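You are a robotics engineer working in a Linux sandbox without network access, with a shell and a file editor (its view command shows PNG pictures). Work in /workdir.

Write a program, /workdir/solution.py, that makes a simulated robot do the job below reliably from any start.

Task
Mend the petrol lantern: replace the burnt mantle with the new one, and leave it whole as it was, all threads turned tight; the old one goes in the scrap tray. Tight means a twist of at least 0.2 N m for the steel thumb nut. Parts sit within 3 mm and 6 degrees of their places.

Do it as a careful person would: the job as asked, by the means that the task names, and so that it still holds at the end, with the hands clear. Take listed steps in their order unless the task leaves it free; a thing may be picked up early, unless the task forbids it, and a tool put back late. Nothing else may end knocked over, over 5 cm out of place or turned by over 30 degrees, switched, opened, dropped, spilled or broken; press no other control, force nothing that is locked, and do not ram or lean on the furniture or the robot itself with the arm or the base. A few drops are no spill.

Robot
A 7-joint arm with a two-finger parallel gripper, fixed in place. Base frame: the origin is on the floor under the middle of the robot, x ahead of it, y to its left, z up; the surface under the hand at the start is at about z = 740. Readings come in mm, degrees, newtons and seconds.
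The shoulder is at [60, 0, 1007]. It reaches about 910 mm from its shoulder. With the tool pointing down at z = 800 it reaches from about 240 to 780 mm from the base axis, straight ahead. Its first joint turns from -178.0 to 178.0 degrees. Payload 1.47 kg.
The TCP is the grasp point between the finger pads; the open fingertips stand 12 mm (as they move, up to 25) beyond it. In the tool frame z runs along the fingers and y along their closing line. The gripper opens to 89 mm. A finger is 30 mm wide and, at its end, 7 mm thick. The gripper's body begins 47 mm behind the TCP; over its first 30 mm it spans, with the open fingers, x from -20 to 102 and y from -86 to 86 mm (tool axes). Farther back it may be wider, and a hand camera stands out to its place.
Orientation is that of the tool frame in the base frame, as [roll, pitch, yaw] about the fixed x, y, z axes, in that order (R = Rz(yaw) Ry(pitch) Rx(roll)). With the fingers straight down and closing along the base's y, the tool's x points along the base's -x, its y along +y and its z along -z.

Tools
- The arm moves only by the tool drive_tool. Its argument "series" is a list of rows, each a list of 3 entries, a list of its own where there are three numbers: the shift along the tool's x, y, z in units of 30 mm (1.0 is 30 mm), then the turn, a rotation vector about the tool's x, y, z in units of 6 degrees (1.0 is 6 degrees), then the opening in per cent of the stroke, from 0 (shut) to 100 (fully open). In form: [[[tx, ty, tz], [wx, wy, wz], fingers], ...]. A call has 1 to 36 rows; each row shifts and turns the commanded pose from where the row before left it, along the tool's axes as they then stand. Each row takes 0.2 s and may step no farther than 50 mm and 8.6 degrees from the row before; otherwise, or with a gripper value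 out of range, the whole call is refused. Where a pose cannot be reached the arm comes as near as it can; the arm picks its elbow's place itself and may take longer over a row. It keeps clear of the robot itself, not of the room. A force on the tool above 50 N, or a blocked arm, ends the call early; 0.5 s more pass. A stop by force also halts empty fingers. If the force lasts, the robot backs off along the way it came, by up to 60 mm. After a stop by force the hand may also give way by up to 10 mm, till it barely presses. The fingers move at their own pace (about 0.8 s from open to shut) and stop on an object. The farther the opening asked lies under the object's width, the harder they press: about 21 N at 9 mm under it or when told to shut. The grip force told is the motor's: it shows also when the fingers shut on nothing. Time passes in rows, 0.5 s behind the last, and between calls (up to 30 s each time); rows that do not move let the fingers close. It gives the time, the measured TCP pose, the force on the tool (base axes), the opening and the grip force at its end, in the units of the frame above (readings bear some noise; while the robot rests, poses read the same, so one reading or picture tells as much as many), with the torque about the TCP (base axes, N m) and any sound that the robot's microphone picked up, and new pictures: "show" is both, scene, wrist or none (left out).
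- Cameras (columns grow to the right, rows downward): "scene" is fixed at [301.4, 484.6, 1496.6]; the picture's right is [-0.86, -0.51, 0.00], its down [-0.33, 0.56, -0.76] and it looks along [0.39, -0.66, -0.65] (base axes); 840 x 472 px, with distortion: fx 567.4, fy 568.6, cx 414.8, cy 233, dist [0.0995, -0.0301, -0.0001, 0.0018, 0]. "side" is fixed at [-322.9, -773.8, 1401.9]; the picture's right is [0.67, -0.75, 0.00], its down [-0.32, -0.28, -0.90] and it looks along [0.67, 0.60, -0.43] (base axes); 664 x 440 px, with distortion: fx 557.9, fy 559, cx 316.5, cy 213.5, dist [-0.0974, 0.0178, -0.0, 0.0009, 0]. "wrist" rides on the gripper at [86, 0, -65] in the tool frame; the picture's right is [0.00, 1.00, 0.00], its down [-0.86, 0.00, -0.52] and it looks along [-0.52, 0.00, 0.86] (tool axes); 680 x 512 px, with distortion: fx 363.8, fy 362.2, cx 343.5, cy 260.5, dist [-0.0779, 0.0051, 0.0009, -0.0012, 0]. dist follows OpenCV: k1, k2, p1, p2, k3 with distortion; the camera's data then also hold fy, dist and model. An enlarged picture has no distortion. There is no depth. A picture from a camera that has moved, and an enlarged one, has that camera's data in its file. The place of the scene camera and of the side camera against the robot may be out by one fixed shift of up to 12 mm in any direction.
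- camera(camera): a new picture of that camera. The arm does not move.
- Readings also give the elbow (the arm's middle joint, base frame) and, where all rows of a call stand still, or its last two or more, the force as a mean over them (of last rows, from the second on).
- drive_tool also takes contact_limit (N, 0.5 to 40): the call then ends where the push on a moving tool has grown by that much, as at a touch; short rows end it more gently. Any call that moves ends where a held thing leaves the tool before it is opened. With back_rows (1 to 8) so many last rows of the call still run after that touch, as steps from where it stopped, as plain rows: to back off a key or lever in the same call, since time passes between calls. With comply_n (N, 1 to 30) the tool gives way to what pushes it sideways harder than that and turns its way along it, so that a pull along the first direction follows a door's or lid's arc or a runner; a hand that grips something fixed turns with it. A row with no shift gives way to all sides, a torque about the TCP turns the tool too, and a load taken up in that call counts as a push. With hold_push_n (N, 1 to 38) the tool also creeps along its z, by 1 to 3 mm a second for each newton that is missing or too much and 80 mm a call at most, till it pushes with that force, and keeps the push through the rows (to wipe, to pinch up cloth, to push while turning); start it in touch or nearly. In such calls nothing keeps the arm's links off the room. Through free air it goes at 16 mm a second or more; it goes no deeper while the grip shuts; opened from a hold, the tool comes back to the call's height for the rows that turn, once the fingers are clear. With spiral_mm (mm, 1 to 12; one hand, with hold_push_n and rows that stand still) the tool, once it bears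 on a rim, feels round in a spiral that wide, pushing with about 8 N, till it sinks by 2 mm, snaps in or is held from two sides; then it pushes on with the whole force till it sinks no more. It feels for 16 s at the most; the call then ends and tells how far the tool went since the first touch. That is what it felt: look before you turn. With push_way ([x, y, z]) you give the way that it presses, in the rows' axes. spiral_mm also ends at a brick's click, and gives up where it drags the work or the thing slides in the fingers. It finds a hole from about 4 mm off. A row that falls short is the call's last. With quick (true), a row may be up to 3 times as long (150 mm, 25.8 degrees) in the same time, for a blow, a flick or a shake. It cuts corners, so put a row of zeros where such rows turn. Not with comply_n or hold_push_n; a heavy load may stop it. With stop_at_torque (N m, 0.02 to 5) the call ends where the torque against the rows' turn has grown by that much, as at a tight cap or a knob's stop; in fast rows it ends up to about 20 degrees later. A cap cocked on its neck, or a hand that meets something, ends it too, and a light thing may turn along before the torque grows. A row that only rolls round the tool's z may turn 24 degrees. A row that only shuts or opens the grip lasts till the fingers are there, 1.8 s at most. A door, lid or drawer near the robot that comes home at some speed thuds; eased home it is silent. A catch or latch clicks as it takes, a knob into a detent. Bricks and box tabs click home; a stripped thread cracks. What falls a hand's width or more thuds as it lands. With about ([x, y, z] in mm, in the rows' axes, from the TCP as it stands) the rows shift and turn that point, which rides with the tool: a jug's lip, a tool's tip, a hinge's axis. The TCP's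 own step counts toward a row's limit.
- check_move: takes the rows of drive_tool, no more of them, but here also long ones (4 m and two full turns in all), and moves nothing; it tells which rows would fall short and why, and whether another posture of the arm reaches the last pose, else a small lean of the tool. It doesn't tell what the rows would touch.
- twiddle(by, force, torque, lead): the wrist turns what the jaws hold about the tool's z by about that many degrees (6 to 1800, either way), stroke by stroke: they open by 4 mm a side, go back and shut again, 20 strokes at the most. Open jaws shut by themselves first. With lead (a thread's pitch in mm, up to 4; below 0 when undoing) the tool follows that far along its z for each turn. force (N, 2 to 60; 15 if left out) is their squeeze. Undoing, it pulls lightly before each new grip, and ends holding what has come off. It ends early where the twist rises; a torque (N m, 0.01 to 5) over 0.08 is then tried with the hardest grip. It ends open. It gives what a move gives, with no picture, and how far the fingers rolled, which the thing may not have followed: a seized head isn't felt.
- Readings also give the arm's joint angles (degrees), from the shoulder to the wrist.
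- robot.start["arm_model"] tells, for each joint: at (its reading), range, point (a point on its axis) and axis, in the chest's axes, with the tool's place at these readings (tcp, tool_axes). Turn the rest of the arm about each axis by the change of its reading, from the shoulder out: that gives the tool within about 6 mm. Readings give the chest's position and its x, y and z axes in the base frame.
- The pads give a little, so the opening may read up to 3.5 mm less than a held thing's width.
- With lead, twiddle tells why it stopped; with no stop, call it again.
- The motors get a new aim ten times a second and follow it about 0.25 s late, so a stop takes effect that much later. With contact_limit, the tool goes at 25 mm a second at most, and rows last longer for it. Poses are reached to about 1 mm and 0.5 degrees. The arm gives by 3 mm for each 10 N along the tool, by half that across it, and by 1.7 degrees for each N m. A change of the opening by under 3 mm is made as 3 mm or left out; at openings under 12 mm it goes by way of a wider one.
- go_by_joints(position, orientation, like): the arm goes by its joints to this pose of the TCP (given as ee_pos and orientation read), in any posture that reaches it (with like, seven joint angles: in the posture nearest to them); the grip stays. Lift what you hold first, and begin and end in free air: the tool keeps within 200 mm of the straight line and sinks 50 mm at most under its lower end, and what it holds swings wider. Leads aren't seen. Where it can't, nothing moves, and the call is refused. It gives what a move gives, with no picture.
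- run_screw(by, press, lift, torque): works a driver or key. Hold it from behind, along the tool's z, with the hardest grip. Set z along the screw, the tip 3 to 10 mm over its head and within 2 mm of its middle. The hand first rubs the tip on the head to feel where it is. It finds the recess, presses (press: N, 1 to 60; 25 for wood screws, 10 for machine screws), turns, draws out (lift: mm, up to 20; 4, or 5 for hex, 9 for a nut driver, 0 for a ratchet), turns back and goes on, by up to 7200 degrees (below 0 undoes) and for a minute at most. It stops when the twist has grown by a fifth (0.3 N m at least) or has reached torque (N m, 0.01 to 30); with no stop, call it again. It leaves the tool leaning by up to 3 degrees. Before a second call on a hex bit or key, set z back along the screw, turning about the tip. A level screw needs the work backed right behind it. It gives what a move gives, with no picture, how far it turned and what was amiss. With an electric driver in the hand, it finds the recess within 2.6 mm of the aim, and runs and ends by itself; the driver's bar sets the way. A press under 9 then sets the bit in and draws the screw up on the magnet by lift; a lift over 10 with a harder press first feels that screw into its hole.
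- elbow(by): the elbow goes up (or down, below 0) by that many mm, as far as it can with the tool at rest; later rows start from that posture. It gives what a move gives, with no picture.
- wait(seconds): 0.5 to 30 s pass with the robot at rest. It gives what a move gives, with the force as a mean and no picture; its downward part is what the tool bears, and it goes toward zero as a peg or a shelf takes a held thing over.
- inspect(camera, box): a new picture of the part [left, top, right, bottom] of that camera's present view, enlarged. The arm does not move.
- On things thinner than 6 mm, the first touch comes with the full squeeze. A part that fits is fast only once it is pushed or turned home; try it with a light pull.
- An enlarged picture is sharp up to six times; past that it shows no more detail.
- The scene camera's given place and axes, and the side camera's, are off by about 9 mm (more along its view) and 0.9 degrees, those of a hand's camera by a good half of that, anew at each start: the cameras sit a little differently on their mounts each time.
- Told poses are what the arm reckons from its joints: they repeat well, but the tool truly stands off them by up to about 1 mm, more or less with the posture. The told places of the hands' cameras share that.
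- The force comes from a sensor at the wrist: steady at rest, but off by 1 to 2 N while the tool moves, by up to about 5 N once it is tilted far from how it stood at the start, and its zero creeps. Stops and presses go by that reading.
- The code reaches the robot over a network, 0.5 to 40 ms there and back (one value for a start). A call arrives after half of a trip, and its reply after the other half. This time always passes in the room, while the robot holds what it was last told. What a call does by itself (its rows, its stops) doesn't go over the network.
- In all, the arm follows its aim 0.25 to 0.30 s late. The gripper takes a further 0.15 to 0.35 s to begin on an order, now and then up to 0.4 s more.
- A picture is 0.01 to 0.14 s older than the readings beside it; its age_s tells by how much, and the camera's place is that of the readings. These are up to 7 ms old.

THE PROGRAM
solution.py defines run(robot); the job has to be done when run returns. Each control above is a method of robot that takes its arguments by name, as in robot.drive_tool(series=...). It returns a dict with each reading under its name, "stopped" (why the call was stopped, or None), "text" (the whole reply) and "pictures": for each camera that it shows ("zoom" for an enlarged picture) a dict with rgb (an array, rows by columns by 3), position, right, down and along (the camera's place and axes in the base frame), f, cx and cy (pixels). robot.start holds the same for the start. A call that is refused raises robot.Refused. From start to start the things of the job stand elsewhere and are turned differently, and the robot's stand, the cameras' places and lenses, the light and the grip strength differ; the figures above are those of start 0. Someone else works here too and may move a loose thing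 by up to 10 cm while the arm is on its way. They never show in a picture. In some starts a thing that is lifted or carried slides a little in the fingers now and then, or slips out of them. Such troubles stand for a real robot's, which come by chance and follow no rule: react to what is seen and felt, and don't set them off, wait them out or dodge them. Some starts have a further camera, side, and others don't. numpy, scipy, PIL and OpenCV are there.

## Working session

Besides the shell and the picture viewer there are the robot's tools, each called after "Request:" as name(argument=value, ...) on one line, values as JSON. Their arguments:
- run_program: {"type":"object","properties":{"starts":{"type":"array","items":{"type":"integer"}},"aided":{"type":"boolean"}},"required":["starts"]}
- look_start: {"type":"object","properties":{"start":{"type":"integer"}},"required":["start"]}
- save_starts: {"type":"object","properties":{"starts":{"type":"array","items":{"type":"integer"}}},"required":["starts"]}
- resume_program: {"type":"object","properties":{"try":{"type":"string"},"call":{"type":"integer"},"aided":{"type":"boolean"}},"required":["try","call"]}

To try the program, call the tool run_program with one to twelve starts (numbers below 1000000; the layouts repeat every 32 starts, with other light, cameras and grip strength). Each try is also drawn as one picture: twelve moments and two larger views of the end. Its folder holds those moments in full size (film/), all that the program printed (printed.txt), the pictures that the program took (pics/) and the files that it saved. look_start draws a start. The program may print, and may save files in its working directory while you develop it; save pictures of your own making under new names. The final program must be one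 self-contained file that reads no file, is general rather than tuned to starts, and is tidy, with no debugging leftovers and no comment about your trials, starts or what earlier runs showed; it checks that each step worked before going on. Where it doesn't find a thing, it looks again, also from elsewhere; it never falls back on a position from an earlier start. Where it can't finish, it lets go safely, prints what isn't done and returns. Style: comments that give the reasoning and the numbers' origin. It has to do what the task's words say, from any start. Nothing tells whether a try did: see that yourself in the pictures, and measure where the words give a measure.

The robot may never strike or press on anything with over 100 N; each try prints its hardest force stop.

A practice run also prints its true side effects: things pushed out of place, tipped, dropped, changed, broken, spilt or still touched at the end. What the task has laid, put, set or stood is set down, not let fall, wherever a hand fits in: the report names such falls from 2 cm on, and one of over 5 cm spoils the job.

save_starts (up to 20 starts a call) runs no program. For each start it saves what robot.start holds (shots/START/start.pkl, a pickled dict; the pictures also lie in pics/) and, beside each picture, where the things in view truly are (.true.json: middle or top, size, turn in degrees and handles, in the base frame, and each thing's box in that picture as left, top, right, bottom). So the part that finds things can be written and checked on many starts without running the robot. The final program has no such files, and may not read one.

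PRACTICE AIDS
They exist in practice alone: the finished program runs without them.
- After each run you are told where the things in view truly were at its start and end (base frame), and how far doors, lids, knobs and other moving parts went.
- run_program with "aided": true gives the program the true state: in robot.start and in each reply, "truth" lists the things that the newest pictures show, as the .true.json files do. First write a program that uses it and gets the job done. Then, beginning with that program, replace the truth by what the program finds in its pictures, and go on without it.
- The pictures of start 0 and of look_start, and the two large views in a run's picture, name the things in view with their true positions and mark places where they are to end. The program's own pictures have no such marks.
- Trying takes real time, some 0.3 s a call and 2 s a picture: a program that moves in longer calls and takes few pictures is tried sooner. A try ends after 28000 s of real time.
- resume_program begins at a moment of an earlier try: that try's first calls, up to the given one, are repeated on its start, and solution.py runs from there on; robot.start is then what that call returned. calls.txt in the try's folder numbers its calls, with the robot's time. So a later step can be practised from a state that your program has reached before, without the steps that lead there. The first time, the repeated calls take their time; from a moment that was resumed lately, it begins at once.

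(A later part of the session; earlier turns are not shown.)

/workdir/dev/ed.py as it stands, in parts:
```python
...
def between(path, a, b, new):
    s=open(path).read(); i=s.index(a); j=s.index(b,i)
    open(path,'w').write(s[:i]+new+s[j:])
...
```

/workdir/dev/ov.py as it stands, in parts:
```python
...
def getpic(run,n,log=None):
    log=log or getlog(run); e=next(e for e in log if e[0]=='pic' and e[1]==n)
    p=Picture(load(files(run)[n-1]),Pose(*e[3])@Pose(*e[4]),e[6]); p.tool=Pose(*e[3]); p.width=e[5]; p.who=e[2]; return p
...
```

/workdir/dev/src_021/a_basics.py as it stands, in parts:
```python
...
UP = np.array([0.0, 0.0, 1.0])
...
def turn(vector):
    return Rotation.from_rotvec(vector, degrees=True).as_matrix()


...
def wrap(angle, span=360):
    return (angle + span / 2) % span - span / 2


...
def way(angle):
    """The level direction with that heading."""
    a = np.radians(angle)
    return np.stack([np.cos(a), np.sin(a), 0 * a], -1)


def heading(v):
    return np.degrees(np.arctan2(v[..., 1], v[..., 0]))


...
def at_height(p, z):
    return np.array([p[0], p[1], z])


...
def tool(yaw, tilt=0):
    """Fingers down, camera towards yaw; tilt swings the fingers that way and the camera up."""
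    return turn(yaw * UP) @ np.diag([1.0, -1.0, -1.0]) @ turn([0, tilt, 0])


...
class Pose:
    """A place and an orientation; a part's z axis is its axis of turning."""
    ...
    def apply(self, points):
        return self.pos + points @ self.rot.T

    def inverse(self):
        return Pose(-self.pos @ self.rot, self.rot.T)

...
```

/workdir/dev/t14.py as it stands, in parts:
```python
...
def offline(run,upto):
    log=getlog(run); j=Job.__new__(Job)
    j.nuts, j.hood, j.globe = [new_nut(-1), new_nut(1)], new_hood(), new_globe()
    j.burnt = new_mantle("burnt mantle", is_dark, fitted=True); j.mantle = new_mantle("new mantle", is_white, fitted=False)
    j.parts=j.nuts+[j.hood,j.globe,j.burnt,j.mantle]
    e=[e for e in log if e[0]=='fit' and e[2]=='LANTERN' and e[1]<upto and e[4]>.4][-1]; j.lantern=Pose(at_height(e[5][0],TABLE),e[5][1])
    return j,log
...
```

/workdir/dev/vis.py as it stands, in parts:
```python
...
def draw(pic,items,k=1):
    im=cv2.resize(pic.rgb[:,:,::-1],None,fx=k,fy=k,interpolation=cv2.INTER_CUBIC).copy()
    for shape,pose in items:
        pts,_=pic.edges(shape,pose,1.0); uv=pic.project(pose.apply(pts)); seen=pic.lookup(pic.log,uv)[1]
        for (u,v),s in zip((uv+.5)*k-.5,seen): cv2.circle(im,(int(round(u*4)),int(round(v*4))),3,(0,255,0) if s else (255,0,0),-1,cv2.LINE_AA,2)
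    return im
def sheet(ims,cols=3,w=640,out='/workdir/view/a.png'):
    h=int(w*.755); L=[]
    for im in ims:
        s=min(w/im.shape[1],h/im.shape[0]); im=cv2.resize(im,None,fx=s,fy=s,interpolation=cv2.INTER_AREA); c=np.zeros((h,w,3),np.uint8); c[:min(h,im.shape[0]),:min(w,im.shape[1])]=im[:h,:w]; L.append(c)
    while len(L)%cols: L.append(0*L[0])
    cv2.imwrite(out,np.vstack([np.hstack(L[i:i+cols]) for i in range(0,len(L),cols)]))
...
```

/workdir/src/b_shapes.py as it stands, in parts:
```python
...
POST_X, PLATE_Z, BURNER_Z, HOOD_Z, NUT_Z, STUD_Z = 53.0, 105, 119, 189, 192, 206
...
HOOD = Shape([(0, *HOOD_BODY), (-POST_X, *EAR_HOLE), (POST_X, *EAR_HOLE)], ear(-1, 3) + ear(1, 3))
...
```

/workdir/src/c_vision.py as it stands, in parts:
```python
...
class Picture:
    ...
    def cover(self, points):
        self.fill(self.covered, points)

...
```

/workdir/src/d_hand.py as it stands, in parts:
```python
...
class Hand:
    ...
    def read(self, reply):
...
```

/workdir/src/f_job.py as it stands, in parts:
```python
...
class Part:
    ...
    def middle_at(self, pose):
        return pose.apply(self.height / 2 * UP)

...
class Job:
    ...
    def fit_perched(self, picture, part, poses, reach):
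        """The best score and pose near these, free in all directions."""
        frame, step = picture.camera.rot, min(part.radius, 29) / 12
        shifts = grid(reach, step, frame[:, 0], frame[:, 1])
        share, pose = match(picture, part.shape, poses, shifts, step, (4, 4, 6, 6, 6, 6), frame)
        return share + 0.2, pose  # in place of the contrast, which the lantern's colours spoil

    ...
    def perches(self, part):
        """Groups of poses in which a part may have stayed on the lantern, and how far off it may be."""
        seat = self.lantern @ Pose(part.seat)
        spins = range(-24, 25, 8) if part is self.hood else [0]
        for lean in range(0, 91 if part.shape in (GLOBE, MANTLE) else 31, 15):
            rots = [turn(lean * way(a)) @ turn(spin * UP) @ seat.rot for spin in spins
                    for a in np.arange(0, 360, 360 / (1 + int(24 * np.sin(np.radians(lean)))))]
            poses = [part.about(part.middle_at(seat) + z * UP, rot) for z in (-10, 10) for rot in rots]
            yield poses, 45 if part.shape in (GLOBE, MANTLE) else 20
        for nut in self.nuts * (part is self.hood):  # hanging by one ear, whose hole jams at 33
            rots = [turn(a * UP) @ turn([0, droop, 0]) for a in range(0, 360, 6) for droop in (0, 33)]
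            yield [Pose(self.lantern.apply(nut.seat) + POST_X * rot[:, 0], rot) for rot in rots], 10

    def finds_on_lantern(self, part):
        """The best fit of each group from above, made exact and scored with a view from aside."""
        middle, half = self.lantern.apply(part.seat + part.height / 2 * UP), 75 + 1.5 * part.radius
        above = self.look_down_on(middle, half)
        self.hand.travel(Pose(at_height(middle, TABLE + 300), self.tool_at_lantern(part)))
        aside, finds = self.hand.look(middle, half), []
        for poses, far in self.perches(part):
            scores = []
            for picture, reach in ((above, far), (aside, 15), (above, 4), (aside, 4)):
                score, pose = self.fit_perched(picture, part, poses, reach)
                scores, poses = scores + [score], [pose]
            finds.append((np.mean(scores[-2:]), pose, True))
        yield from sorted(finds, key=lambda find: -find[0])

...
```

```bash
cd /workdir && cat dev/t14.py dev/t16.py dev/ed.py dev/build.sh dev/stress.py dev/hooks.py dev/rec.sh dev/ov.py; ls runs/023_start23 runs/023_start23/* | head -40
```

```text
# offline: finds_on_lantern with logged pictures: t14.py RUN part above aside
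import sys; A_=sys.argv[1:]; sys.argv=sys.argv[:1]
exec(open('/workdir/dev/ov.py').read())
for f in sorted(glob.glob('/workdir/src/[d-f]_*.py')): exec(open(f).read())
def offline(run,upto):
    log=getlog(run); j=Job.__new__(Job)
    j.nuts, j.hood, j.globe = [new_nut(-1), new_nut(1)], new_hood(), new_globe()
    j.burnt = new_mantle("burnt mantle", is_dark, fitted=True); j.mantle = new_mantle("new mantle", is_white, fitted=False)
    j.parts=j.nuts+[j.hood,j.globe,j.burnt,j.mantle]
    e=[e for e in log if e[0]=='fit' and e[2]=='LANTERN' and e[1]<upto and e[4]>.4][-1]; j.lantern=Pose(at_height(e[5][0],TABLE),e[5][1])
    return j,log
if __name__=='__main__' and A_:
    run,name,a,b=A_[:4]; j,log=offline(run,int(a)); part=dict(nut0=j.nuts[0],nut1=j.nuts[1],hood=j.hood,globe=j.globe,burnt=j.burnt,mantle=j.mantle)[name]
    pa,pb=getpic(run,int(a),log),getpic(run,int(b),log)
    j.look_down_on=lambda *x,**k: pa
    class H_: travel=lambda *x: None; look=lambda *x: pb
    j.hand=H_(); t=time.time(); fs=list(j.finds_on_lantern(part)); print('time',round(time.time()-t))
    for s,p,_ in fs: print(f'{s:.2f}',part.middle_at(p),f'lean {p.lean:.0f} to {heading(p.rot[:,2]):.0f}')
    sheet([draw(p,[(part.shape,fs[0][1])]) for p in (pa,pb)],2,800)
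# offline: grasp and park planning on a logged map: t16.py RUN part x y lean heading
import sys; B_=sys.argv[1:]; sys.argv=sys.argv[:1]
exec(open('/workdir/dev/t14.py').read())
def plan(run,name,x,y,lean,to,off=()):
    j,log=offline(run,999); m=log[-1][2]; j.table=Table(m[0]); j.table.clear(np.unpackbits(m[1])[:j.table.bare.size].reshape(j.table.bare.shape)>0)
    P=dict(nut0=j.nuts[0],nut1=j.nuts[1],hood=j.hood,globe=j.globe,burnt=j.burnt,mantle=j.mantle); part=P[name]; part.fitted=False
    for o in off: P[o].fitted=False
    part.pose=part.resting(np.array([x,y,0.]),turn(lean*way(to+90)))
    class H_: pass
    h=j.hand=H_(); h.travel=lambda g:None; j.set_down=lambda p,g:setattr(p,'pose',g@p.held) or print('  down',g.pos.round(),'rel %.0f tilt %.0f'%(wrap(tool_yaw(g.rot)-azimuth(g.pos)),np.degrees(np.arcsin(g.rot[2,0]))))
    print(run,name)
    for k in range(5):
        t=time.time(); poses,d=j.grasps(part,part.pose); c,i=j.choose(part,poses,d); g=poses[i]
        print(' lean %.0f'%part.pose.lean,'cost %.1f dislike %.1f'%(c,d[i]),g.pos.round(),'rel %.0f tilt %.0f'%(wrap(tool_yaw(g.rot)-azimuth(g.pos)),np.degrees(np.arcsin(g.rot[2,0]))),end='')
        if not np.isfinite(c) or (part.pose.lean<1 and -g.rot[2,2]>.99): print(); break
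        h.pose=g; part.held=g.inverse()@part.pose; j.park(part)
plan('022_start26','nut0',76.7,-456.9,180,-90)
plan('022_start26','nut0',95,-443,90,-149)
plan('022_start3','nut0',566,158,90,159)
plan('022_start31','nut0',523,-439,50,-115)
plan('022_start31','nut0',588,49,90,-115)
plan('022_start28','nut0',713,-446,90,17)
plan('022_start7','globe',250,-400,90,17,['hood'])
plan('022_start7','mantle',216,-543,90,100,['hood','globe'])
def sub(path, old, new, n=1):
    s=open(path).read()
    assert s.count(old)>=1, (path, old[:60])
    open(path,'w').write(s.replace(old,new,n))
def between(path, a, b, new):
    s=open(path).read(); i=s.index(a); j=s.index(b,i)
    open(path,'w').write(s[:i]+new+s[j:])
A,B,V,H,T,J=['/workdir/src/'+n+'.py' for n in 'a_basics b_shapes c_vision d_hand e_table f_job'.split()]
#!/bin/bash
cd /workdir; cat src/[a-f]_*.py > solution.py; [ "$1" = final ] || cat dev/hooks.py >> solution.py; [ "$1" = stress ] && cat dev/stress.py >> solution.py; python3 -m py_compile solution.py && wc -l solution.py; rm -rf __pycache__

# ---- stress test (development only): the jaws let go of some parts shortly after the lift
_P_OFF, _P_ON = 0.4, 0.5
_S = dict(rng=None, done=set(), due=None, load=None)
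_drive = Hand.drive
def _drive2(s, rows, **lim):
    if _S['rng'] is None: _S['rng'] = np.random.default_rng(int(s.robot.start['pictures']['wrist']['rgb'].sum()))
    rng = _S['rng']
    if s.load is not _S['load']:
        _S['load'], _S['due'] = s.load, None
        f = _sys._getframe(1); names = []
        while f: names.append(f.f_code.co_name); put = f.f_locals.get('put') if f.f_code.co_name == 'bring' else locals().get('put'); f = f.f_back
        if s.load and put is not None and (id(s.load), put.__name__) not in _S['done']:
            _S['done'].add((id(s.load), put.__name__))
            if rng.random() < (_P_ON if put.__name__ == 'insert' else _P_OFF * (0.5 if s.load.shape is NUT else 1.6)): _S['due'] = s.pose.pos[2] + rng.uniform(15, 190 if put.__name__ == "insert" else s.load.hover + 45)
    if s.load and _S['due']:
        aim = s.aim
        for k, (shift, spin, _) in enumerate(rows):
            aim = aim @ Pose(30 * np.array(shift), turn(6 * np.array(spin)))
            if aim.pos[2] > min(_S['due'], 1075):
                if _drive(s, rows[:k + 1], **lim): return True
                _S['due'] = None; part = s.load; s.load = None; s.opening = min(part.opening + 10, STROKE)
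                kick = s.row(np.r_[rng.normal(0, 2.5, 2), -2], np.r_[rng.normal(0, 2, 2), 0])
                _drive(s, [kick, s.row(), s.row(), s.row()]); _say('SIMULATED: left the tool', part.name)
                part.pose = s.pose @ part.held; _S['load'] = None
                raise Dropped
    return _drive(s, rows, **lim)
Hand.drive = _drive2


# ---- development hooks (not part of the final program)
import sys as _sys, pickle as _pickle, traceback as _tb, time as _time
np.set_printoptions(suppress=True, precision=2, linewidth=200)
_SEEN = {}; _LOG = []; _TXT = []; _N = [0]; _T = [0.0]
def _who():
    f = _sys._getframe(2); n = []
    while f:
        if f.f_code.co_name[0] not in '_<' and f.f_code.co_name not in ('run', 'drive', 'match', 'g') and f.f_code.co_filename == _who.__code__.co_filename: n.append(f.f_code.co_name)
        f = f.f_back
    return '<'.join(n[:3])
def _say(*a): _TXT.append(f"{_T[0]:6.1f} " + ' '.join(str(x) for x in a))
class _Robot:
    def __init__(s, r): s._r = r; s.start = r.start; s.Refused = r.Refused
    def __getattr__(s, k):
        def call(**kw):
            try: r = getattr(s._r, k)(**kw)
            except s.Refused as e: _say('REFUSED', k, _who(), str(e)[:200]); raise
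            _T[0] = r.get('t', _T[0])
            if 'ee_pos' in r:
                ex = {a: b for a, b in r.items() if a.startswith(('out of', 'sound', 'heard'))}
                lim = {a: b for a, b in kw.items() if a not in ('series', 'position', 'orientation', 'like')}
                _say('<'.join(_who().split('<')[:2]), len(kw.get('series', [])), list(lim.values()) or '', *r['ee_pos'], '/', *r['orientation'], 'F', *r['force'], 'M', r['moment'][2], 'w', r['gripper_width'], 'q', ','.join(str(round(q)) for q in r['joint angles']), (r['stopped'] or '').replace('stopped in row', 'STOP').replace('the force on the tool changed by as much as was ask', 'limit')[:50], ex or '', [l for l in r['text'].split('\n') if 'sound' in l or 'hear' in l] or '')
            for t in r.get('truth') or []:
                if 'centre' in t:
                    nm = t['name'].split()[-1] if 'mantle' not in t['name'] else t['name']; v = (tuple(int(c) for c in t['centre']), int(t['yaw']), int(t['tilt']))
                    old = _SEEN.setdefault(nm, [])
                    if v not in old[-(3 if nm == 'nut' else 1):]: _TXT[-1] += f' | {nm} {v[0]} y{v[1]} t{v[2]}'
                    if v in old: old.remove(v)
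                    old.append(v)
            return r
        return call
_look = Hand.look
def _look2(s, *a, **k):
    p = _look(s, *a, **k); _N[0] += 1; p.n = _N[0]; _say('PIC', p.n)
    _LOG.append(('pic', p.n, _who(), (s.pose.pos, s.pose.rot), (s.mount.pos, s.mount.rot), s.width, s.wood)); return p
Hand.look = _look2
_refine = refine
def refine(picture, shape, pose, freedom, *a, **k):
    share, p = _refine(picture, shape, pose, freedom, *a, **k)
    name = next((n for n in ('NUT', 'HOOD', 'GLOBE', 'MANTLE') if globals()[n] is shape), 'LANTERN')
    _say('FIT', getattr(picture, 'n', 0), name, f'{share:.2f}', p.pos, f'yaw {p.yaw:.1f} lean {p.lean:.1f}', _who())
    _LOG.append(('fit', getattr(picture, 'n', 0), name, _who(), share, (p.pos, p.rot), (picture.camera.pos, picture.camera.rot), ([(m[0], q, c) for m, q, c in shape.bodies], shape.lines, shape.glass), np.packbits(picture.covered)))
    return share, p
_choose = Job.choose
def _choose2(s, part, poses, dislike):
    c, i = _choose(s, part, poses, dislike); p = poses[i]
    _say('CHOOSE', part.name, f'{c:.1f} of it dislike {dislike[i]:.1f}', p.pos, 'rel %.0f tilt %.0f' % (wrap(tool_yaw(p.rot) - azimuth(p.pos)), np.degrees(np.arccos(min(1, -p.rot[2, 2])))), _who()); return c, i
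Job.choose = _choose2
def _wrapfit(name):
    f = getattr(Job, name)
    def g(s, picture, part, *a):
        n = len(_TXT); t0 = _time.process_time(); score, p = f(s, picture, part, *a)
        if len(_TXT) > n + 1 or name == 'fit_perched': del _TXT[n:]
        _say('SCORE', getattr(picture, 'n', 0), part.name.replace(' ', '_'), f'{score:.2f}', np.round(part.middle_at(p), 1), f'lean {p.lean:.0f} to {heading(p.rot[:, 2]):.0f}', _who(), f'{_time.process_time() - t0:.0f}s'); return score, p
    setattr(Job, name, g)
_wrapfit('fit_on_table'); _wrapfit('fit_perched')
_seek = Job.seek
def _seek2(s, part, *a):
    _seek(s, part, *a); _say('FOUND', part.name.replace(' ', '_'), np.round(part.middle, 1), f'lean {part.pose.lean:.0f} to {heading(part.pose.rot[:, 2]):.0f} perched {part.perched} fitted {part.fitted}')
Job.seek = _seek2
_init = Job.__init__
def _init2(s, *a): _init(s, *a); _JOB.append(s)
_JOB = []; Job.__init__ = _init2
_run = run
def run(robot):
    try: _run(_Robot(robot))
    except Exception: print(_tb.format_exc()[-700:])
    j = _JOB[0]; _LOG.append(('map', 0, j.table and (j.table.middle, np.packbits(j.table.bare))))
    open('trace.txt', 'w').write('\n'.join(_TXT)); _pickle.dump(_LOG, open('log.pkl', 'wb'))
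#!/bin/bash
# dev/rec.sh RUN [from] [max]: the gist of the recoveries
awk -v f=${2:-0} '$1>=f' /workdir/runs/$1/trace.txt | python3 -c "
import sys,re
on=${2:-0}>0; out=[]; prev=str()
for l in sys.stdin:
    l=l.rstrip()
    if 'left the tool' in l: on=True
    if not on: continue
    t=l[:6].strip(); tr=' '.join(x.strip() for x in l.split('|')[1:] if 'lantern' not in x)
    if 'SIMULATED' in l or 'left the tool' in l: out.append(t+' DROP '+l.split('tool')[-1][:14]+' '+tr+prev)
    elif 'SCORE' in l:
        m=re.search(r'SCORE (\d+) (\S+) (\S+) (\[.*\]) (lean \S+ to \S+) (\S+)',l); w=m[6].split('<')[0]
        if w=='finds_on_lantern':
            if float(m[3])>.72: out.append(f'{t} L p{m[1]} {m[3]} '+str([int(float(x)) for x in m[4][1:-1].split()])+' '+m[5])
        elif w=='finds_on_table' and float(m[3])<.6: pass
        else: out.append(f'{t} {w[:5]} p{m[1]} {m[3]} '+str([int(float(x)) for x in m[4][1:-1].split()])+' '+m[5])
    elif 'FOUND' in l: out.append(l.strip())
    elif 'CHOOSE' in l: out.append(re.sub(r' +',' ',l.strip().replace('of it dislike ','/')).split('<')[0])
    elif 'STOP' in l and not re.search('lower|unscrew|screw_on',l) or 'out of reach' in l or 'REFUSED' in l: out.append(re.sub(r' (M|q) \S+','',l.strip())[:150])
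    elif 'grip<close_on' in l: out.append(t+' grip w'+l.split(' w ')[1][:4])
    if 'SIMULATED' not in l: prev=' '+tr
    if 'FIT' in l and 'LANTERN' in l and 'reach_into' in l: on=${2:-0}>0
o=[]
for x in out:
    if not(o and 'grip w' in x and 'grip w' in o[-1]): o.append(x)
print('\n'.join(o[:${3:-40}]))
"
# overlay of logged fits: python3 dev/ov.py RUN cols n1 n2 ... (n or n:raw)
exec(open('/workdir/dev/vis.py').read())
def files(run):
    fs=sorted(glob.glob(f'/workdir/runs/{run}/pics/*.png'),key=lambda f:int(os.path.basename(f).split('_')[0]))
    return [f[:-4] for f in fs if not os.path.basename(f).startswith('000') and ('wrist' in f or 'zoom' in f)]
def getlog(run): return pickle.load(open(f'/workdir/runs/{run}/log.pkl','rb'))
def getpic(run,n,log=None):
    log=log or getlog(run); e=next(e for e in log if e[0]=='pic' and e[1]==n)
    p=Picture(load(files(run)[n-1]),Pose(*e[3])@Pose(*e[4]),e[6]); p.tool=Pose(*e[3]); p.width=e[5]; p.who=e[2]; return p
if __name__=='__main__' and len(sys.argv)>2:
    run=sys.argv[1]; log=getlog(run); ims=[]
    for a in sys.argv[3:]:
        n=int(a.split(':')[0]); p=getpic(run,n,log); items=[]
        fits=[e for e in log if e[0]=='fit' and e[1]==n]
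        if ':' in a and a.split(':')[1]!='raw': fits=[fits[int(k)] for k in a.split(':')[1].split(',')]
        if a.endswith('raw'): fits=[]
        for e in fits:
            p.camera=Pose(*e[6]); p.covered=np.unpackbits(e[8])[:p.covered.size].reshape(p.covered.shape)
            items.append((Shape(*e[7]),Pose(*e[5])))
        im=draw(p,items); cv2.putText(im,f'{n} '+' '.join(f'{e[2][:3]} {e[4]:.2f}' for e in fits),(5,22),0,.7,(0,255,255),2); ims.append(im)
    c=int(sys.argv[2]); sheet(ims,c,min(960,1800//c))
runs/023_start23/calls.txt
runs/023_start23/film.png
runs/023_start23/log.pkl
runs/023_start23/printed.txt
runs/023_start23/solution.py
runs/023_start23/trace.txt

runs/023_start23:
calls.txt
film
film.png
log.pkl
pics
printed.txt
solution.py
trace.txt

runs/023_start23/film:
00_0s.png
01_25s.png
02_50s.png
03_70s.png
04_95s.png
05_122s.png
06_155s.png
07_196s.png
08_246s.png
09_292s.png
10_400s.png
11_508s.png

runs/023_start23/pics:
000_scene.json
000_scene.png
000_side.json
000_side.png
000_wrist.json
000_wrist.png
002_wrist.json
002_wrist.png
```

```bash
cd /workdir && for r in 023_start23 023_start0; do echo == $r; grep -n "hood (" runs/$r/trace.txt | tail -3 | sed 's/.*| hood/hood/' | cut -c1-80; grep -E "SCORE.*hood.*finds_on_lantern" runs/$r/trace.txt | awk '{print $3}' | sort -u | tr '\n' ' '; done; cat dev/vis.py | head -40; ls runs/023_start23/pics | tail -5
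```

```text
== 023_start23
hood (274, -481, 999) y-158 t0
hood (196, -452, 931) y-68 t33
hood (194, -453, 931) y-66 t33
36 37 == 023_start0
hood (680, -109, 931) y-9 t33
hood (680, -107, 931) y-7 t33
hood (680, -107, 931) y-6 t33
36 37 import sys,pickle,glob,os,time
for f in sorted(glob.glob('/workdir/src/[a-c]_*.py')): exec(open(f).read())
np.set_printoptions(suppress=True,precision=2,linewidth=200)
CT=np.c_[[0,1,0],[-.8554,0,-.518],[-.518,0,.8554]]; CT=Rotation.from_matrix(CT).as_matrix()
MOUNT=Pose([86.3,0,-65.2],CT)
def draw(pic,items,k=1):
    im=cv2.resize(pic.rgb[:,:,::-1],None,fx=k,fy=k,interpolation=cv2.INTER_CUBIC).copy()
    for shape,pose in items:
        pts,_=pic.edges(shape,pose,1.0); uv=pic.project(pose.apply(pts)); seen=pic.lookup(pic.log,uv)[1]
        for (u,v),s in zip((uv+.5)*k-.5,seen): cv2.circle(im,(int(round(u*4)),int(round(v*4))),3,(0,255,0) if s else (255,0,0),-1,cv2.LINE_AA,2)
    return im
def sheet(ims,cols=3,w=640,out='/workdir/view/a.png'):
    h=int(w*.755); L=[]
    for im in ims:
        s=min(w/im.shape[1],h/im.shape[0]); im=cv2.resize(im,None,fx=s,fy=s,interpolation=cv2.INTER_AREA); c=np.zeros((h,w,3),np.uint8); c[:min(h,im.shape[0]),:min(w,im.shape[1])]=im[:h,:w]; L.append(c)
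    while len(L)%cols: L.append(0*L[0])
    cv2.imwrite(out,np.vstack([np.hstack(L[i:i+cols]) for i in range(0,len(L),cols)]))
def logs():
    return {int(f.split('start')[1].split('/')[0]):f for f in sorted(glob.glob('/workdir/runs/01[45]_start*/log.pkl'))}
def T(log,name):
    for e in log:
        for t in e[6] or []:
            if t['name']==name: return t
import json
def load(f):
    f=f if f.startswith('/') else '/workdir/runs/'+f
    j=json.load(open(f+'.json')); j=j.get('camera_data',j)
    d={k:(np.array(v,float) if isinstance(v,list) and k in('position','right','down','along','dist') else v) for k,v in j.items()}
    d['rgb']=cv2.imread(f+'.png')[:,:,::-1].copy(); return d
def onplane(pic,uv,z):
    d=pic.camera.rot@np.r_[(np.array(uv)-pic.centre)/pic.focal,1]; return pic.camera.pos+d*(z-pic.camera.pos[2])/d[2]
def ringscan(items,r0,z0,occl=None,dr=2.5,dz=4,st=.1):
    """items: (pic,pose)"""
    rs=np.arange(r0-dr,r0+dr,st); zs=np.arange(z0-dz,z0+dz,st*2); S=np.zeros((len(zs),len(rs)))
    a=np.arange(0,360,4.)
    for pic,pose in items:
        gx,gy=pic.gradient(1.0); P0=r0*way(a)+z0*UP
        ok=np.ones(len(a),bool) if occl is None else ~occl.hides(P0+.8*UP+.8*way(a),pose.inverse().apply(pic.camera.pos))
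        uv0=pic.project(pose.apply(P0)); ok&=pic.lookup(gx,uv0)[1]
        if ok.sum()<3: continue
279_zoom.png
281_zoom.json
281_zoom.png
283_zoom.json
283_zoom.png
```

```bash
cd /workdir && python3 - <<'E'
import sys; sys.argv=sys.argv[:1]
exec(open('/workdir/dev/t14.py').read())
ims=[]
for r in ('023_start23','023_start0'):
    j,log=offline(r,36); print(r,j.lantern.pos,j.lantern.yaw,[j.lantern.apply(n.seat) for n in j.nuts])
    for n in (36,37): ims.append(draw(getpic(r,n,log),[]))
sheet(ims,2,800)
E
```

```text
023_start23 [ 274.51 -481.47  740.  ] 22.829072571890396 [array([ 225.66, -502.04,  938.  ]), array([ 323.36, -460.91,  938.  ])]
023_start0 [ 615.82 -162.2   740.  ] 82.77486915178363 [array([ 609.16, -214.78,  938.  ]), array([ 622.49, -109.62,  938.  ])]
```

View /workdir/view/a.png

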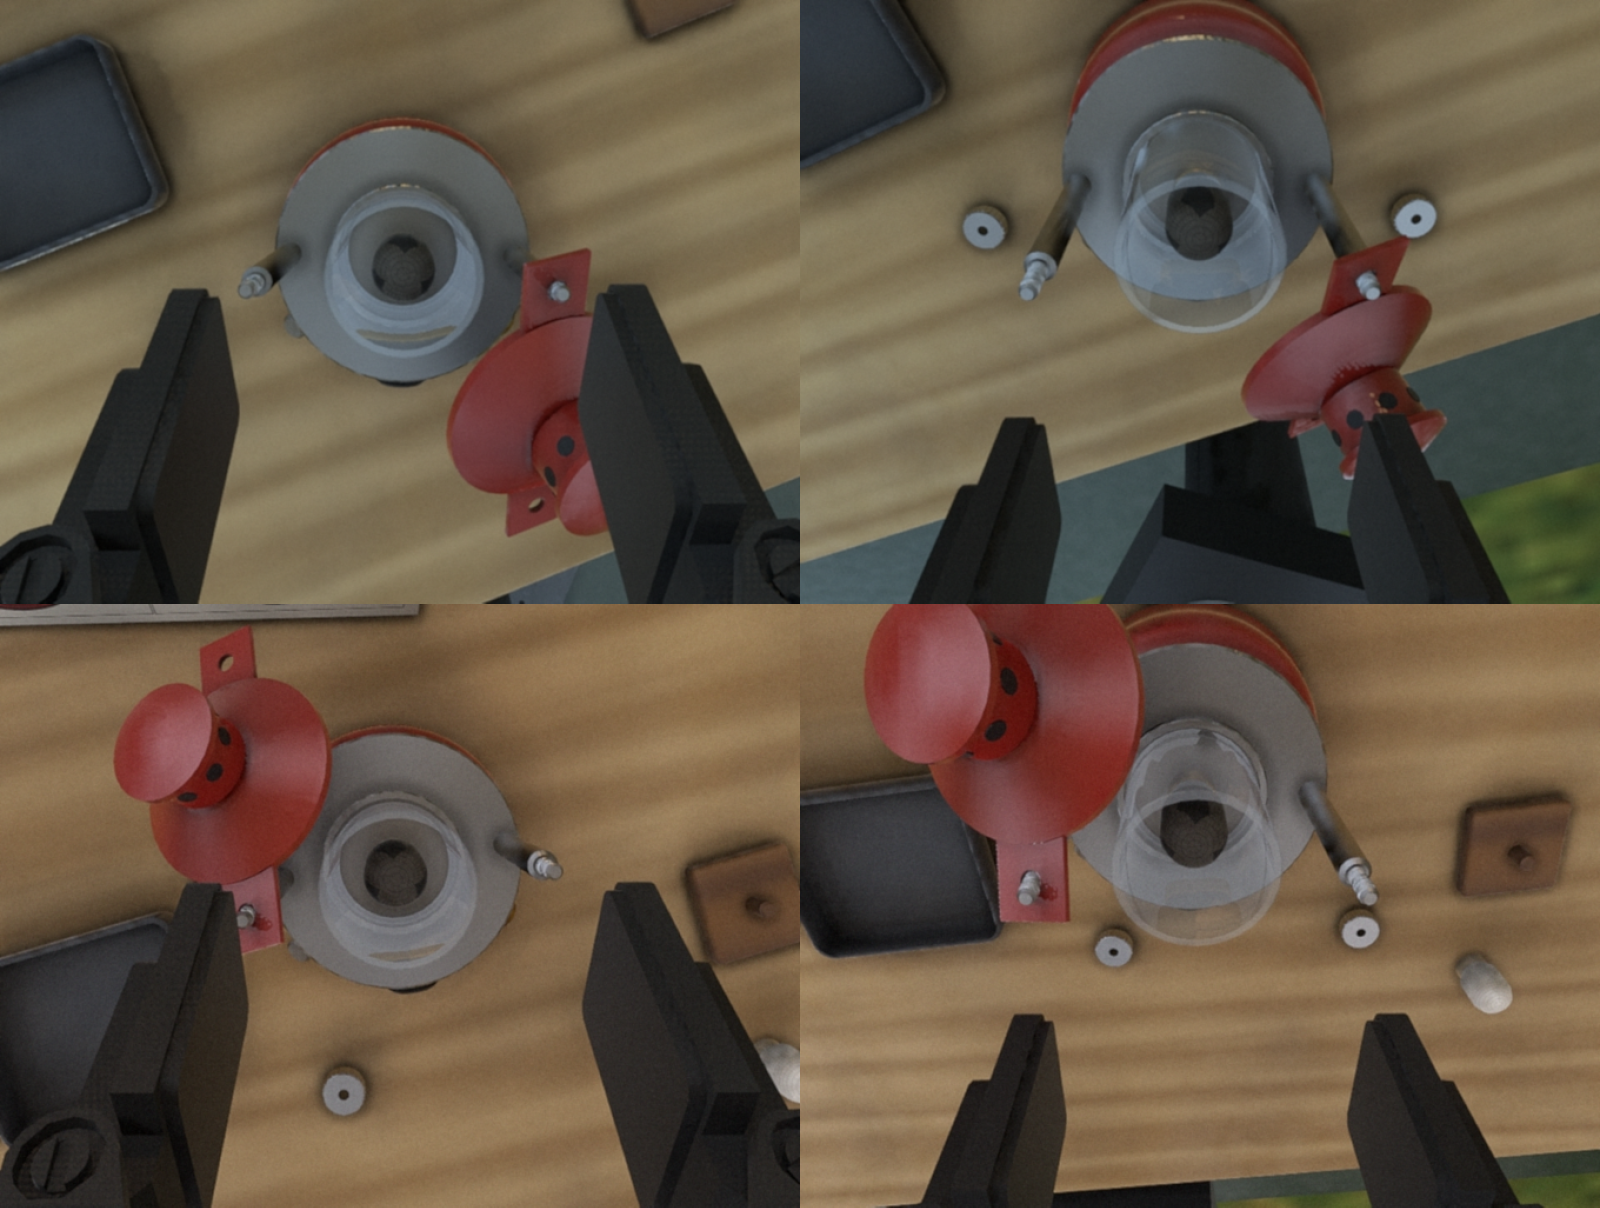

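```bash
cd /workdir && python3 - <<'E'
import sys; sys.argv=sys.argv[:1]
exec(open('/workdir/dev/t14.py').read())
ims=[]
for r,side in (('023_start23',0),('023_start0',1)):
    j,log=offline(r,36); part=j.hood; nut=j.nuts[side]
    pa,pb=getpic(r,36,log),getpic(r,37,log)
    rots=[turn(a*UP)@turn(33*way(90+b)) for a in range(0,360,8) for b in (-50,-25,0,25,50)]
    poses=[Pose(j.lantern.apply(nut.seat)+POST_X*rot[:,0],rot) for rot in rots]
    t=time.time()
    for picture,reach in ((pa,10),(pb,15),(pa,4),(pb,4)):
        s,p=j.fit_perched(picture,part,poses,reach); poses=[p]
        print(r,f'{s:.2f}',part.middle_at(p),'lean %.0f'%p.lean,'hole',j.lantern.inverse().apply(p.apply(np.array([-POST_X,0,1.5]))),'lean dir rel %.0f'%wrap(heading(p.rot[:,2])-p.yaw),'yaw rel %.0f'%wrap(p.yaw-j.lantern.yaw))
    print(time.time()-t)
    ims+=[draw(x,[(HOOD,p)]) for x in (pa,pb)]
sheet(ims,2,600)
E
```

```text
023_start23 0.41 [ 274.89 -494.58  941.32] lean 29 hole [-61.33  -1.68 200.08] lean dir rel -48 yaw rel -2
023_start23 0.44 [ 281.27 -509.2   932.75] lean 33 hole [-61.27 -18.4  192.74] lean dir rel -53 yaw rel -0
023_start23 0.39 [ 281.17 -509.17  931.63] lean 36 hole [-61.29 -18.12 193.27] lean dir rel -56 yaw rel 1
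023_start23 0.45 [ 281.01 -507.33  931.16] lean 35 hole [-61.44 -21.88 189.91] lean dir rel -60 yaw rel 7
2.82681941986084
023_start0 0.65 [ 680.03 -109.24  938.23] lean 32 hole [ 52.19  -0.09 199.24] lean dir rel 48 yaw rel -90
023_start0 0.76 [ 680.42 -107.33  932.8 ] lean 31 hole [ 51.84  -0.69 195.69] lean dir rel 42 yaw rel -87
023_start0 0.94 [ 679.76 -107.21  929.66] lean 33 hole [ 53.18   0.19 193.04] lean dir rel 45 yaw rel -89
023_start0 0.92 [ 679.38 -107.14  930.23] lean 33 hole [ 53.15   0.55 193.8 ] lean dir rel 45 yaw rel -89
2.7605478763580322
```

View /workdir/view/a.png

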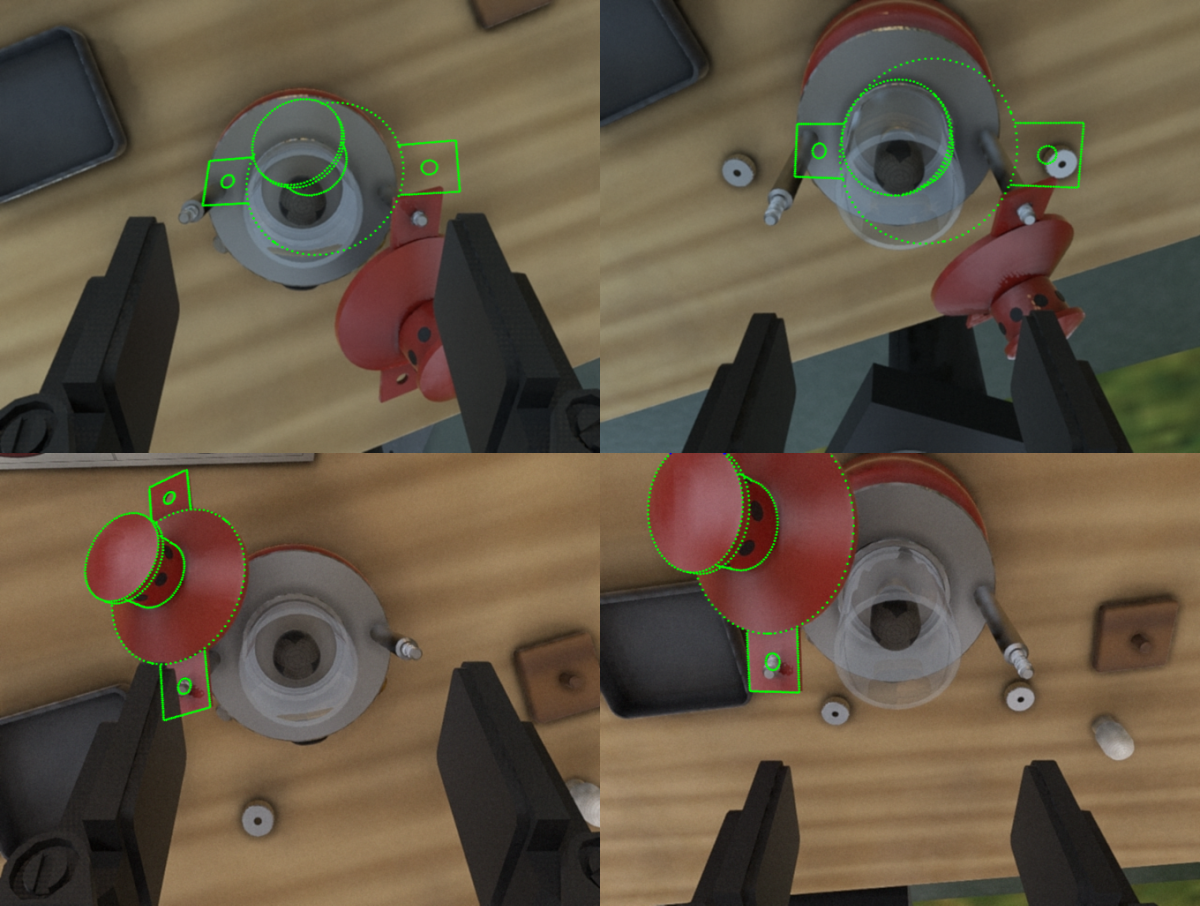

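```bash
cd /workdir && python3 - <<'E'
exec(open('dev/ed.py').read())
between(J,"        for nut in self.nuts * (part is self.hood):","    def finds_on_lantern",'''        # The hood can also hang by one ear, swung any way, with the hole jammed at a lean of 33.
        for nut, quarter in itertools.product(self.nuts * (part is self.hood), range(0, 360, 90)):
            rots = [turn((quarter + a) * UP) @ turn(33 * way(b)) for a in range(0, 90, 6) for b in (45, 90, 135)]
            hole = self.lantern.apply(at_height(nut.seat, NUT_Z))
            yield [Pose(hole + POST_X * rot[:, 0], rot) for rot in rots], 6

''')
s=open('dev/ov.py').read()
s=s.replace("p.who=e[2]; return p","p.who=e[2]\n    for side in (-1,1):\n        for thick,end in ((8,26),(14,9),(40,-14)): p.cover(p.tool.apply(np.array(list(itertools.product((-16,16),side*(p.width/2+np.array([0,thick])),(-45,end))),float)))\n    return p")
open('dev/ov.py','w').write(s)
E
for r in 023_start23 023_start0; do python3 dev/t14.py $r hood 36 37 | head -5; done
```

```text
time 22
0.87 [ 193.64 -454.12  930.8 ] lean 33 to 160
0.51 [ 284.58 -504.21  954.94] lean 1 to 113
0.49 [ 285.28 -505.54  952.58] lean 13 to 132
0.46 [ 278.2  -489.6   931.52] lean 29 to -180
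time 22
0.97 [ 679.38 -107.14  930.23] lean 33 to 38
0.97 [ 679.38 -107.14  930.23] lean 33 to 38
0.56 [ 634.77 -166.1   951.12] lean 9 to 48
0.55 [ 617.38 -168.46  928.9 ] lean 27 to 33
```

```bash
cd /workdir && cat dev/t15.py; grep -E "SCORE.*hood" runs/023_start26/trace.txt | cut -c1-90 | tail -22; grep "hood (" runs/023_start7/trace.txt | tail -2 | sed 's/.*| hood/hood/' | cut -c1-80; cat runs/023_start7/printed.txt | cut -c1-150
```

```text
# offline: fit_on_table on logged seek pictures: t15.py RUN part n...
import sys; B_=sys.argv[1:]; sys.argv=sys.argv[:1]
exec(open('/workdir/dev/t14.py').read())
run,name=B_[:2]; j,log=offline(run,int(B_[2])); part=dict(nut0=j.nuts[0],nut1=j.nuts[1],hood=j.hood,globe=j.globe,burnt=j.burnt,mantle=j.mantle)[name]
ims=[]
for n in map(int,B_[2:]):
    p=getpic(run,n,log); c=onplane(p,p.size/2,TABLE+10); t=time.time()
    wide=p.size[0]/p.scale(c)>200
    if wide: p.cover(j.lantern.apply(np.vstack([ring(74, 0), ring(74, 70), ring(62, 112)])))
    s,q=j.fit_on_table(p,part,Pose(c),170 if wide else 15)
    print(n,'wide' if wide else 'zoom',f'{s:.2f} c{p.contrast(part.shape,q):.2f}',part.middle_at(q),f'lean {q.lean:.0f} to {heading(q.rot[:,2]):.0f} {time.time()-t:.0f}s'); ims.append(draw(p,[(part.shape,q)]))
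sheet(ims,4,450)
 317.7 SCORE 39 hood 0.43 [ 367.9 -561.3  942.5] lean 23 to -78 finds_on_lantern<seek<brin
 317.7 SCORE 38 hood 0.54 [ 355.7 -569.3  944.8] lean 45 to 11 finds_on_lantern<seek<bring
 317.7 SCORE 39 hood 0.50 [ 358.8 -564.9  944.6] lean 42 to 4 finds_on_lantern<seek<bring 
 317.7 SCORE 38 hood 0.58 [ 356.7 -570.9  944.4] lean 43 to 1 finds_on_lantern<seek<bring 
 317.7 SCORE 39 hood 0.52 [ 359.3 -568.1  943.2] lean 40 to 4 finds_on_lantern<seek<bring 
 350.8 SCORE 40 hood 0.16 [ 303.4 -651.   764. ] lean 0 to 0 finds_on_table<seek<bring 7s
 368.1 SCORE 46 hood 0.22 [ 644.2 -692.1  764. ] lean 0 to 0 finds_on_table<seek<bring 35s
 399.8 SCORE 47 hood 0.13 [ 263.5 -606.3  764. ] lean 0 to 0 finds_on_table<seek<bring 8s
 409.6 SCORE 48 hood 0.40 [ 654.  -626.4  764. ] lean 0 to 0 finds_on_table<seek<bring 22s
 434.3 SCORE 49 hood 0.09 [ 422.6 -479.3  764. ] lean 0 to 0 finds_on_table<seek<bring 8s
 444.0 SCORE 50 hood 0.22 [ 399.6 -472.1  764. ] lean 0 to 0 finds_on_table<seek<bring 7s
 452.7 SCORE 51 hood 0.15 [ 257.1 -601.3  764. ] lean 0 to 0 finds_on_table<seek<bring 8s
 462.8 SCORE 52 hood 0.19 [ 303.  -651.4  764. ] lean 0 to 0 finds_on_table<seek<bring 6s
 470.4 SCORE 53 hood 0.26 [ 557.6 -664.1  764. ] lean 0 to 0 finds_on_table<seek<bring 18s
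 489.8 SCORE 54 hood 0.22 [ 644.9 -682.7  764. ] lean 0 to 0 finds_on_table<seek<bring 34s
 521.8 SCORE 55 hood 0.16 [ 431.  -503.6  764. ] lean 0 to 0 finds_on_table<seek<bring 2s
 526.1 SCORE 56 hood 0.13 [ 360.3 -445.7  764. ] lean 0 to 0 finds_on_table<seek<bring 1s
 529.0 SCORE 57 hood 0.00 [ 172.1 -374.1  764. ] lean 0 to 0 finds_on_table<seek<bring 0s
 530.6 SCORE 58 hood 0.15 [ 249.5 -601.4  764. ] lean 0 to 0 finds_on_table<seek<bring 2s
 535.4 SCORE 59 hood 0.00 [ 172.1 -741.8  764. ] lean 0 to 0 finds_on_table<seek<bring 0s
 536.5 SCORE 60 hood 0.00 [ 355.9 -818.   764. ] lean 0 to 0 finds_on_table<seek<bring 0s
 537.6 SCORE 61 hood 0.25 [ 645.2 -690.9  764. ] lean 0 to 0 finds_on_table<seek<bring 24s
hood (406, -474, 953) y-86 t0
hood (406, -475, 953) y-86 t0 | nut (410, -527, 944) y-24 t0
The nut slipped out of the fingers.
The hood slipped out of the fingers.
Stopped: the hood is not to be found. Not done: take the hood off; take the globe off; put the burnt mantle in the tray; put the new mantle on; put th
```

```bash
cd /workdir && python3 dev/ov.py 023_start26 3 46:raw 48:raw 53:raw && cp view/a.png view/b.png; tail -3 runs/023_start7/calls.txt | cut -c1-200; dev/rec.sh 023_start7 0 40 | cut -c1-140 | tail -14
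```

```text
259 496.3 s go_by_joints
260 496.3 s inspect
261 527.6 s drive_tool
148.1 DROP ; the commande nut (218, -412, 749) y124 t178
155.2 finds p24 1.17 [214, -415, 749] lean 180 to -90
155.2 finds p25 0.95 [215, -415, 749] lean 180 to -90
155.2 FOUND nut [ 215.  -415.7  749. ] lean 180 to -90 perched False fitted False
155.2 CHOOSE nut 8.0 /8.0 [ 215. -415.67 767.5 ] rel -20 tilt 0 pick_up
163.9 sight p26 1.03 [217, -415, 749] lean 180 to -90
169.6 sight p27 0.90 [217, -415, 749] lean 180 to -90
171.5 grip w24.8
173.3 CHOOSE nut 0.6 /0.6 [ 186.74 -442.07 768.11] rel -46 tilt 0 park
326.0 DROP  hood  
```

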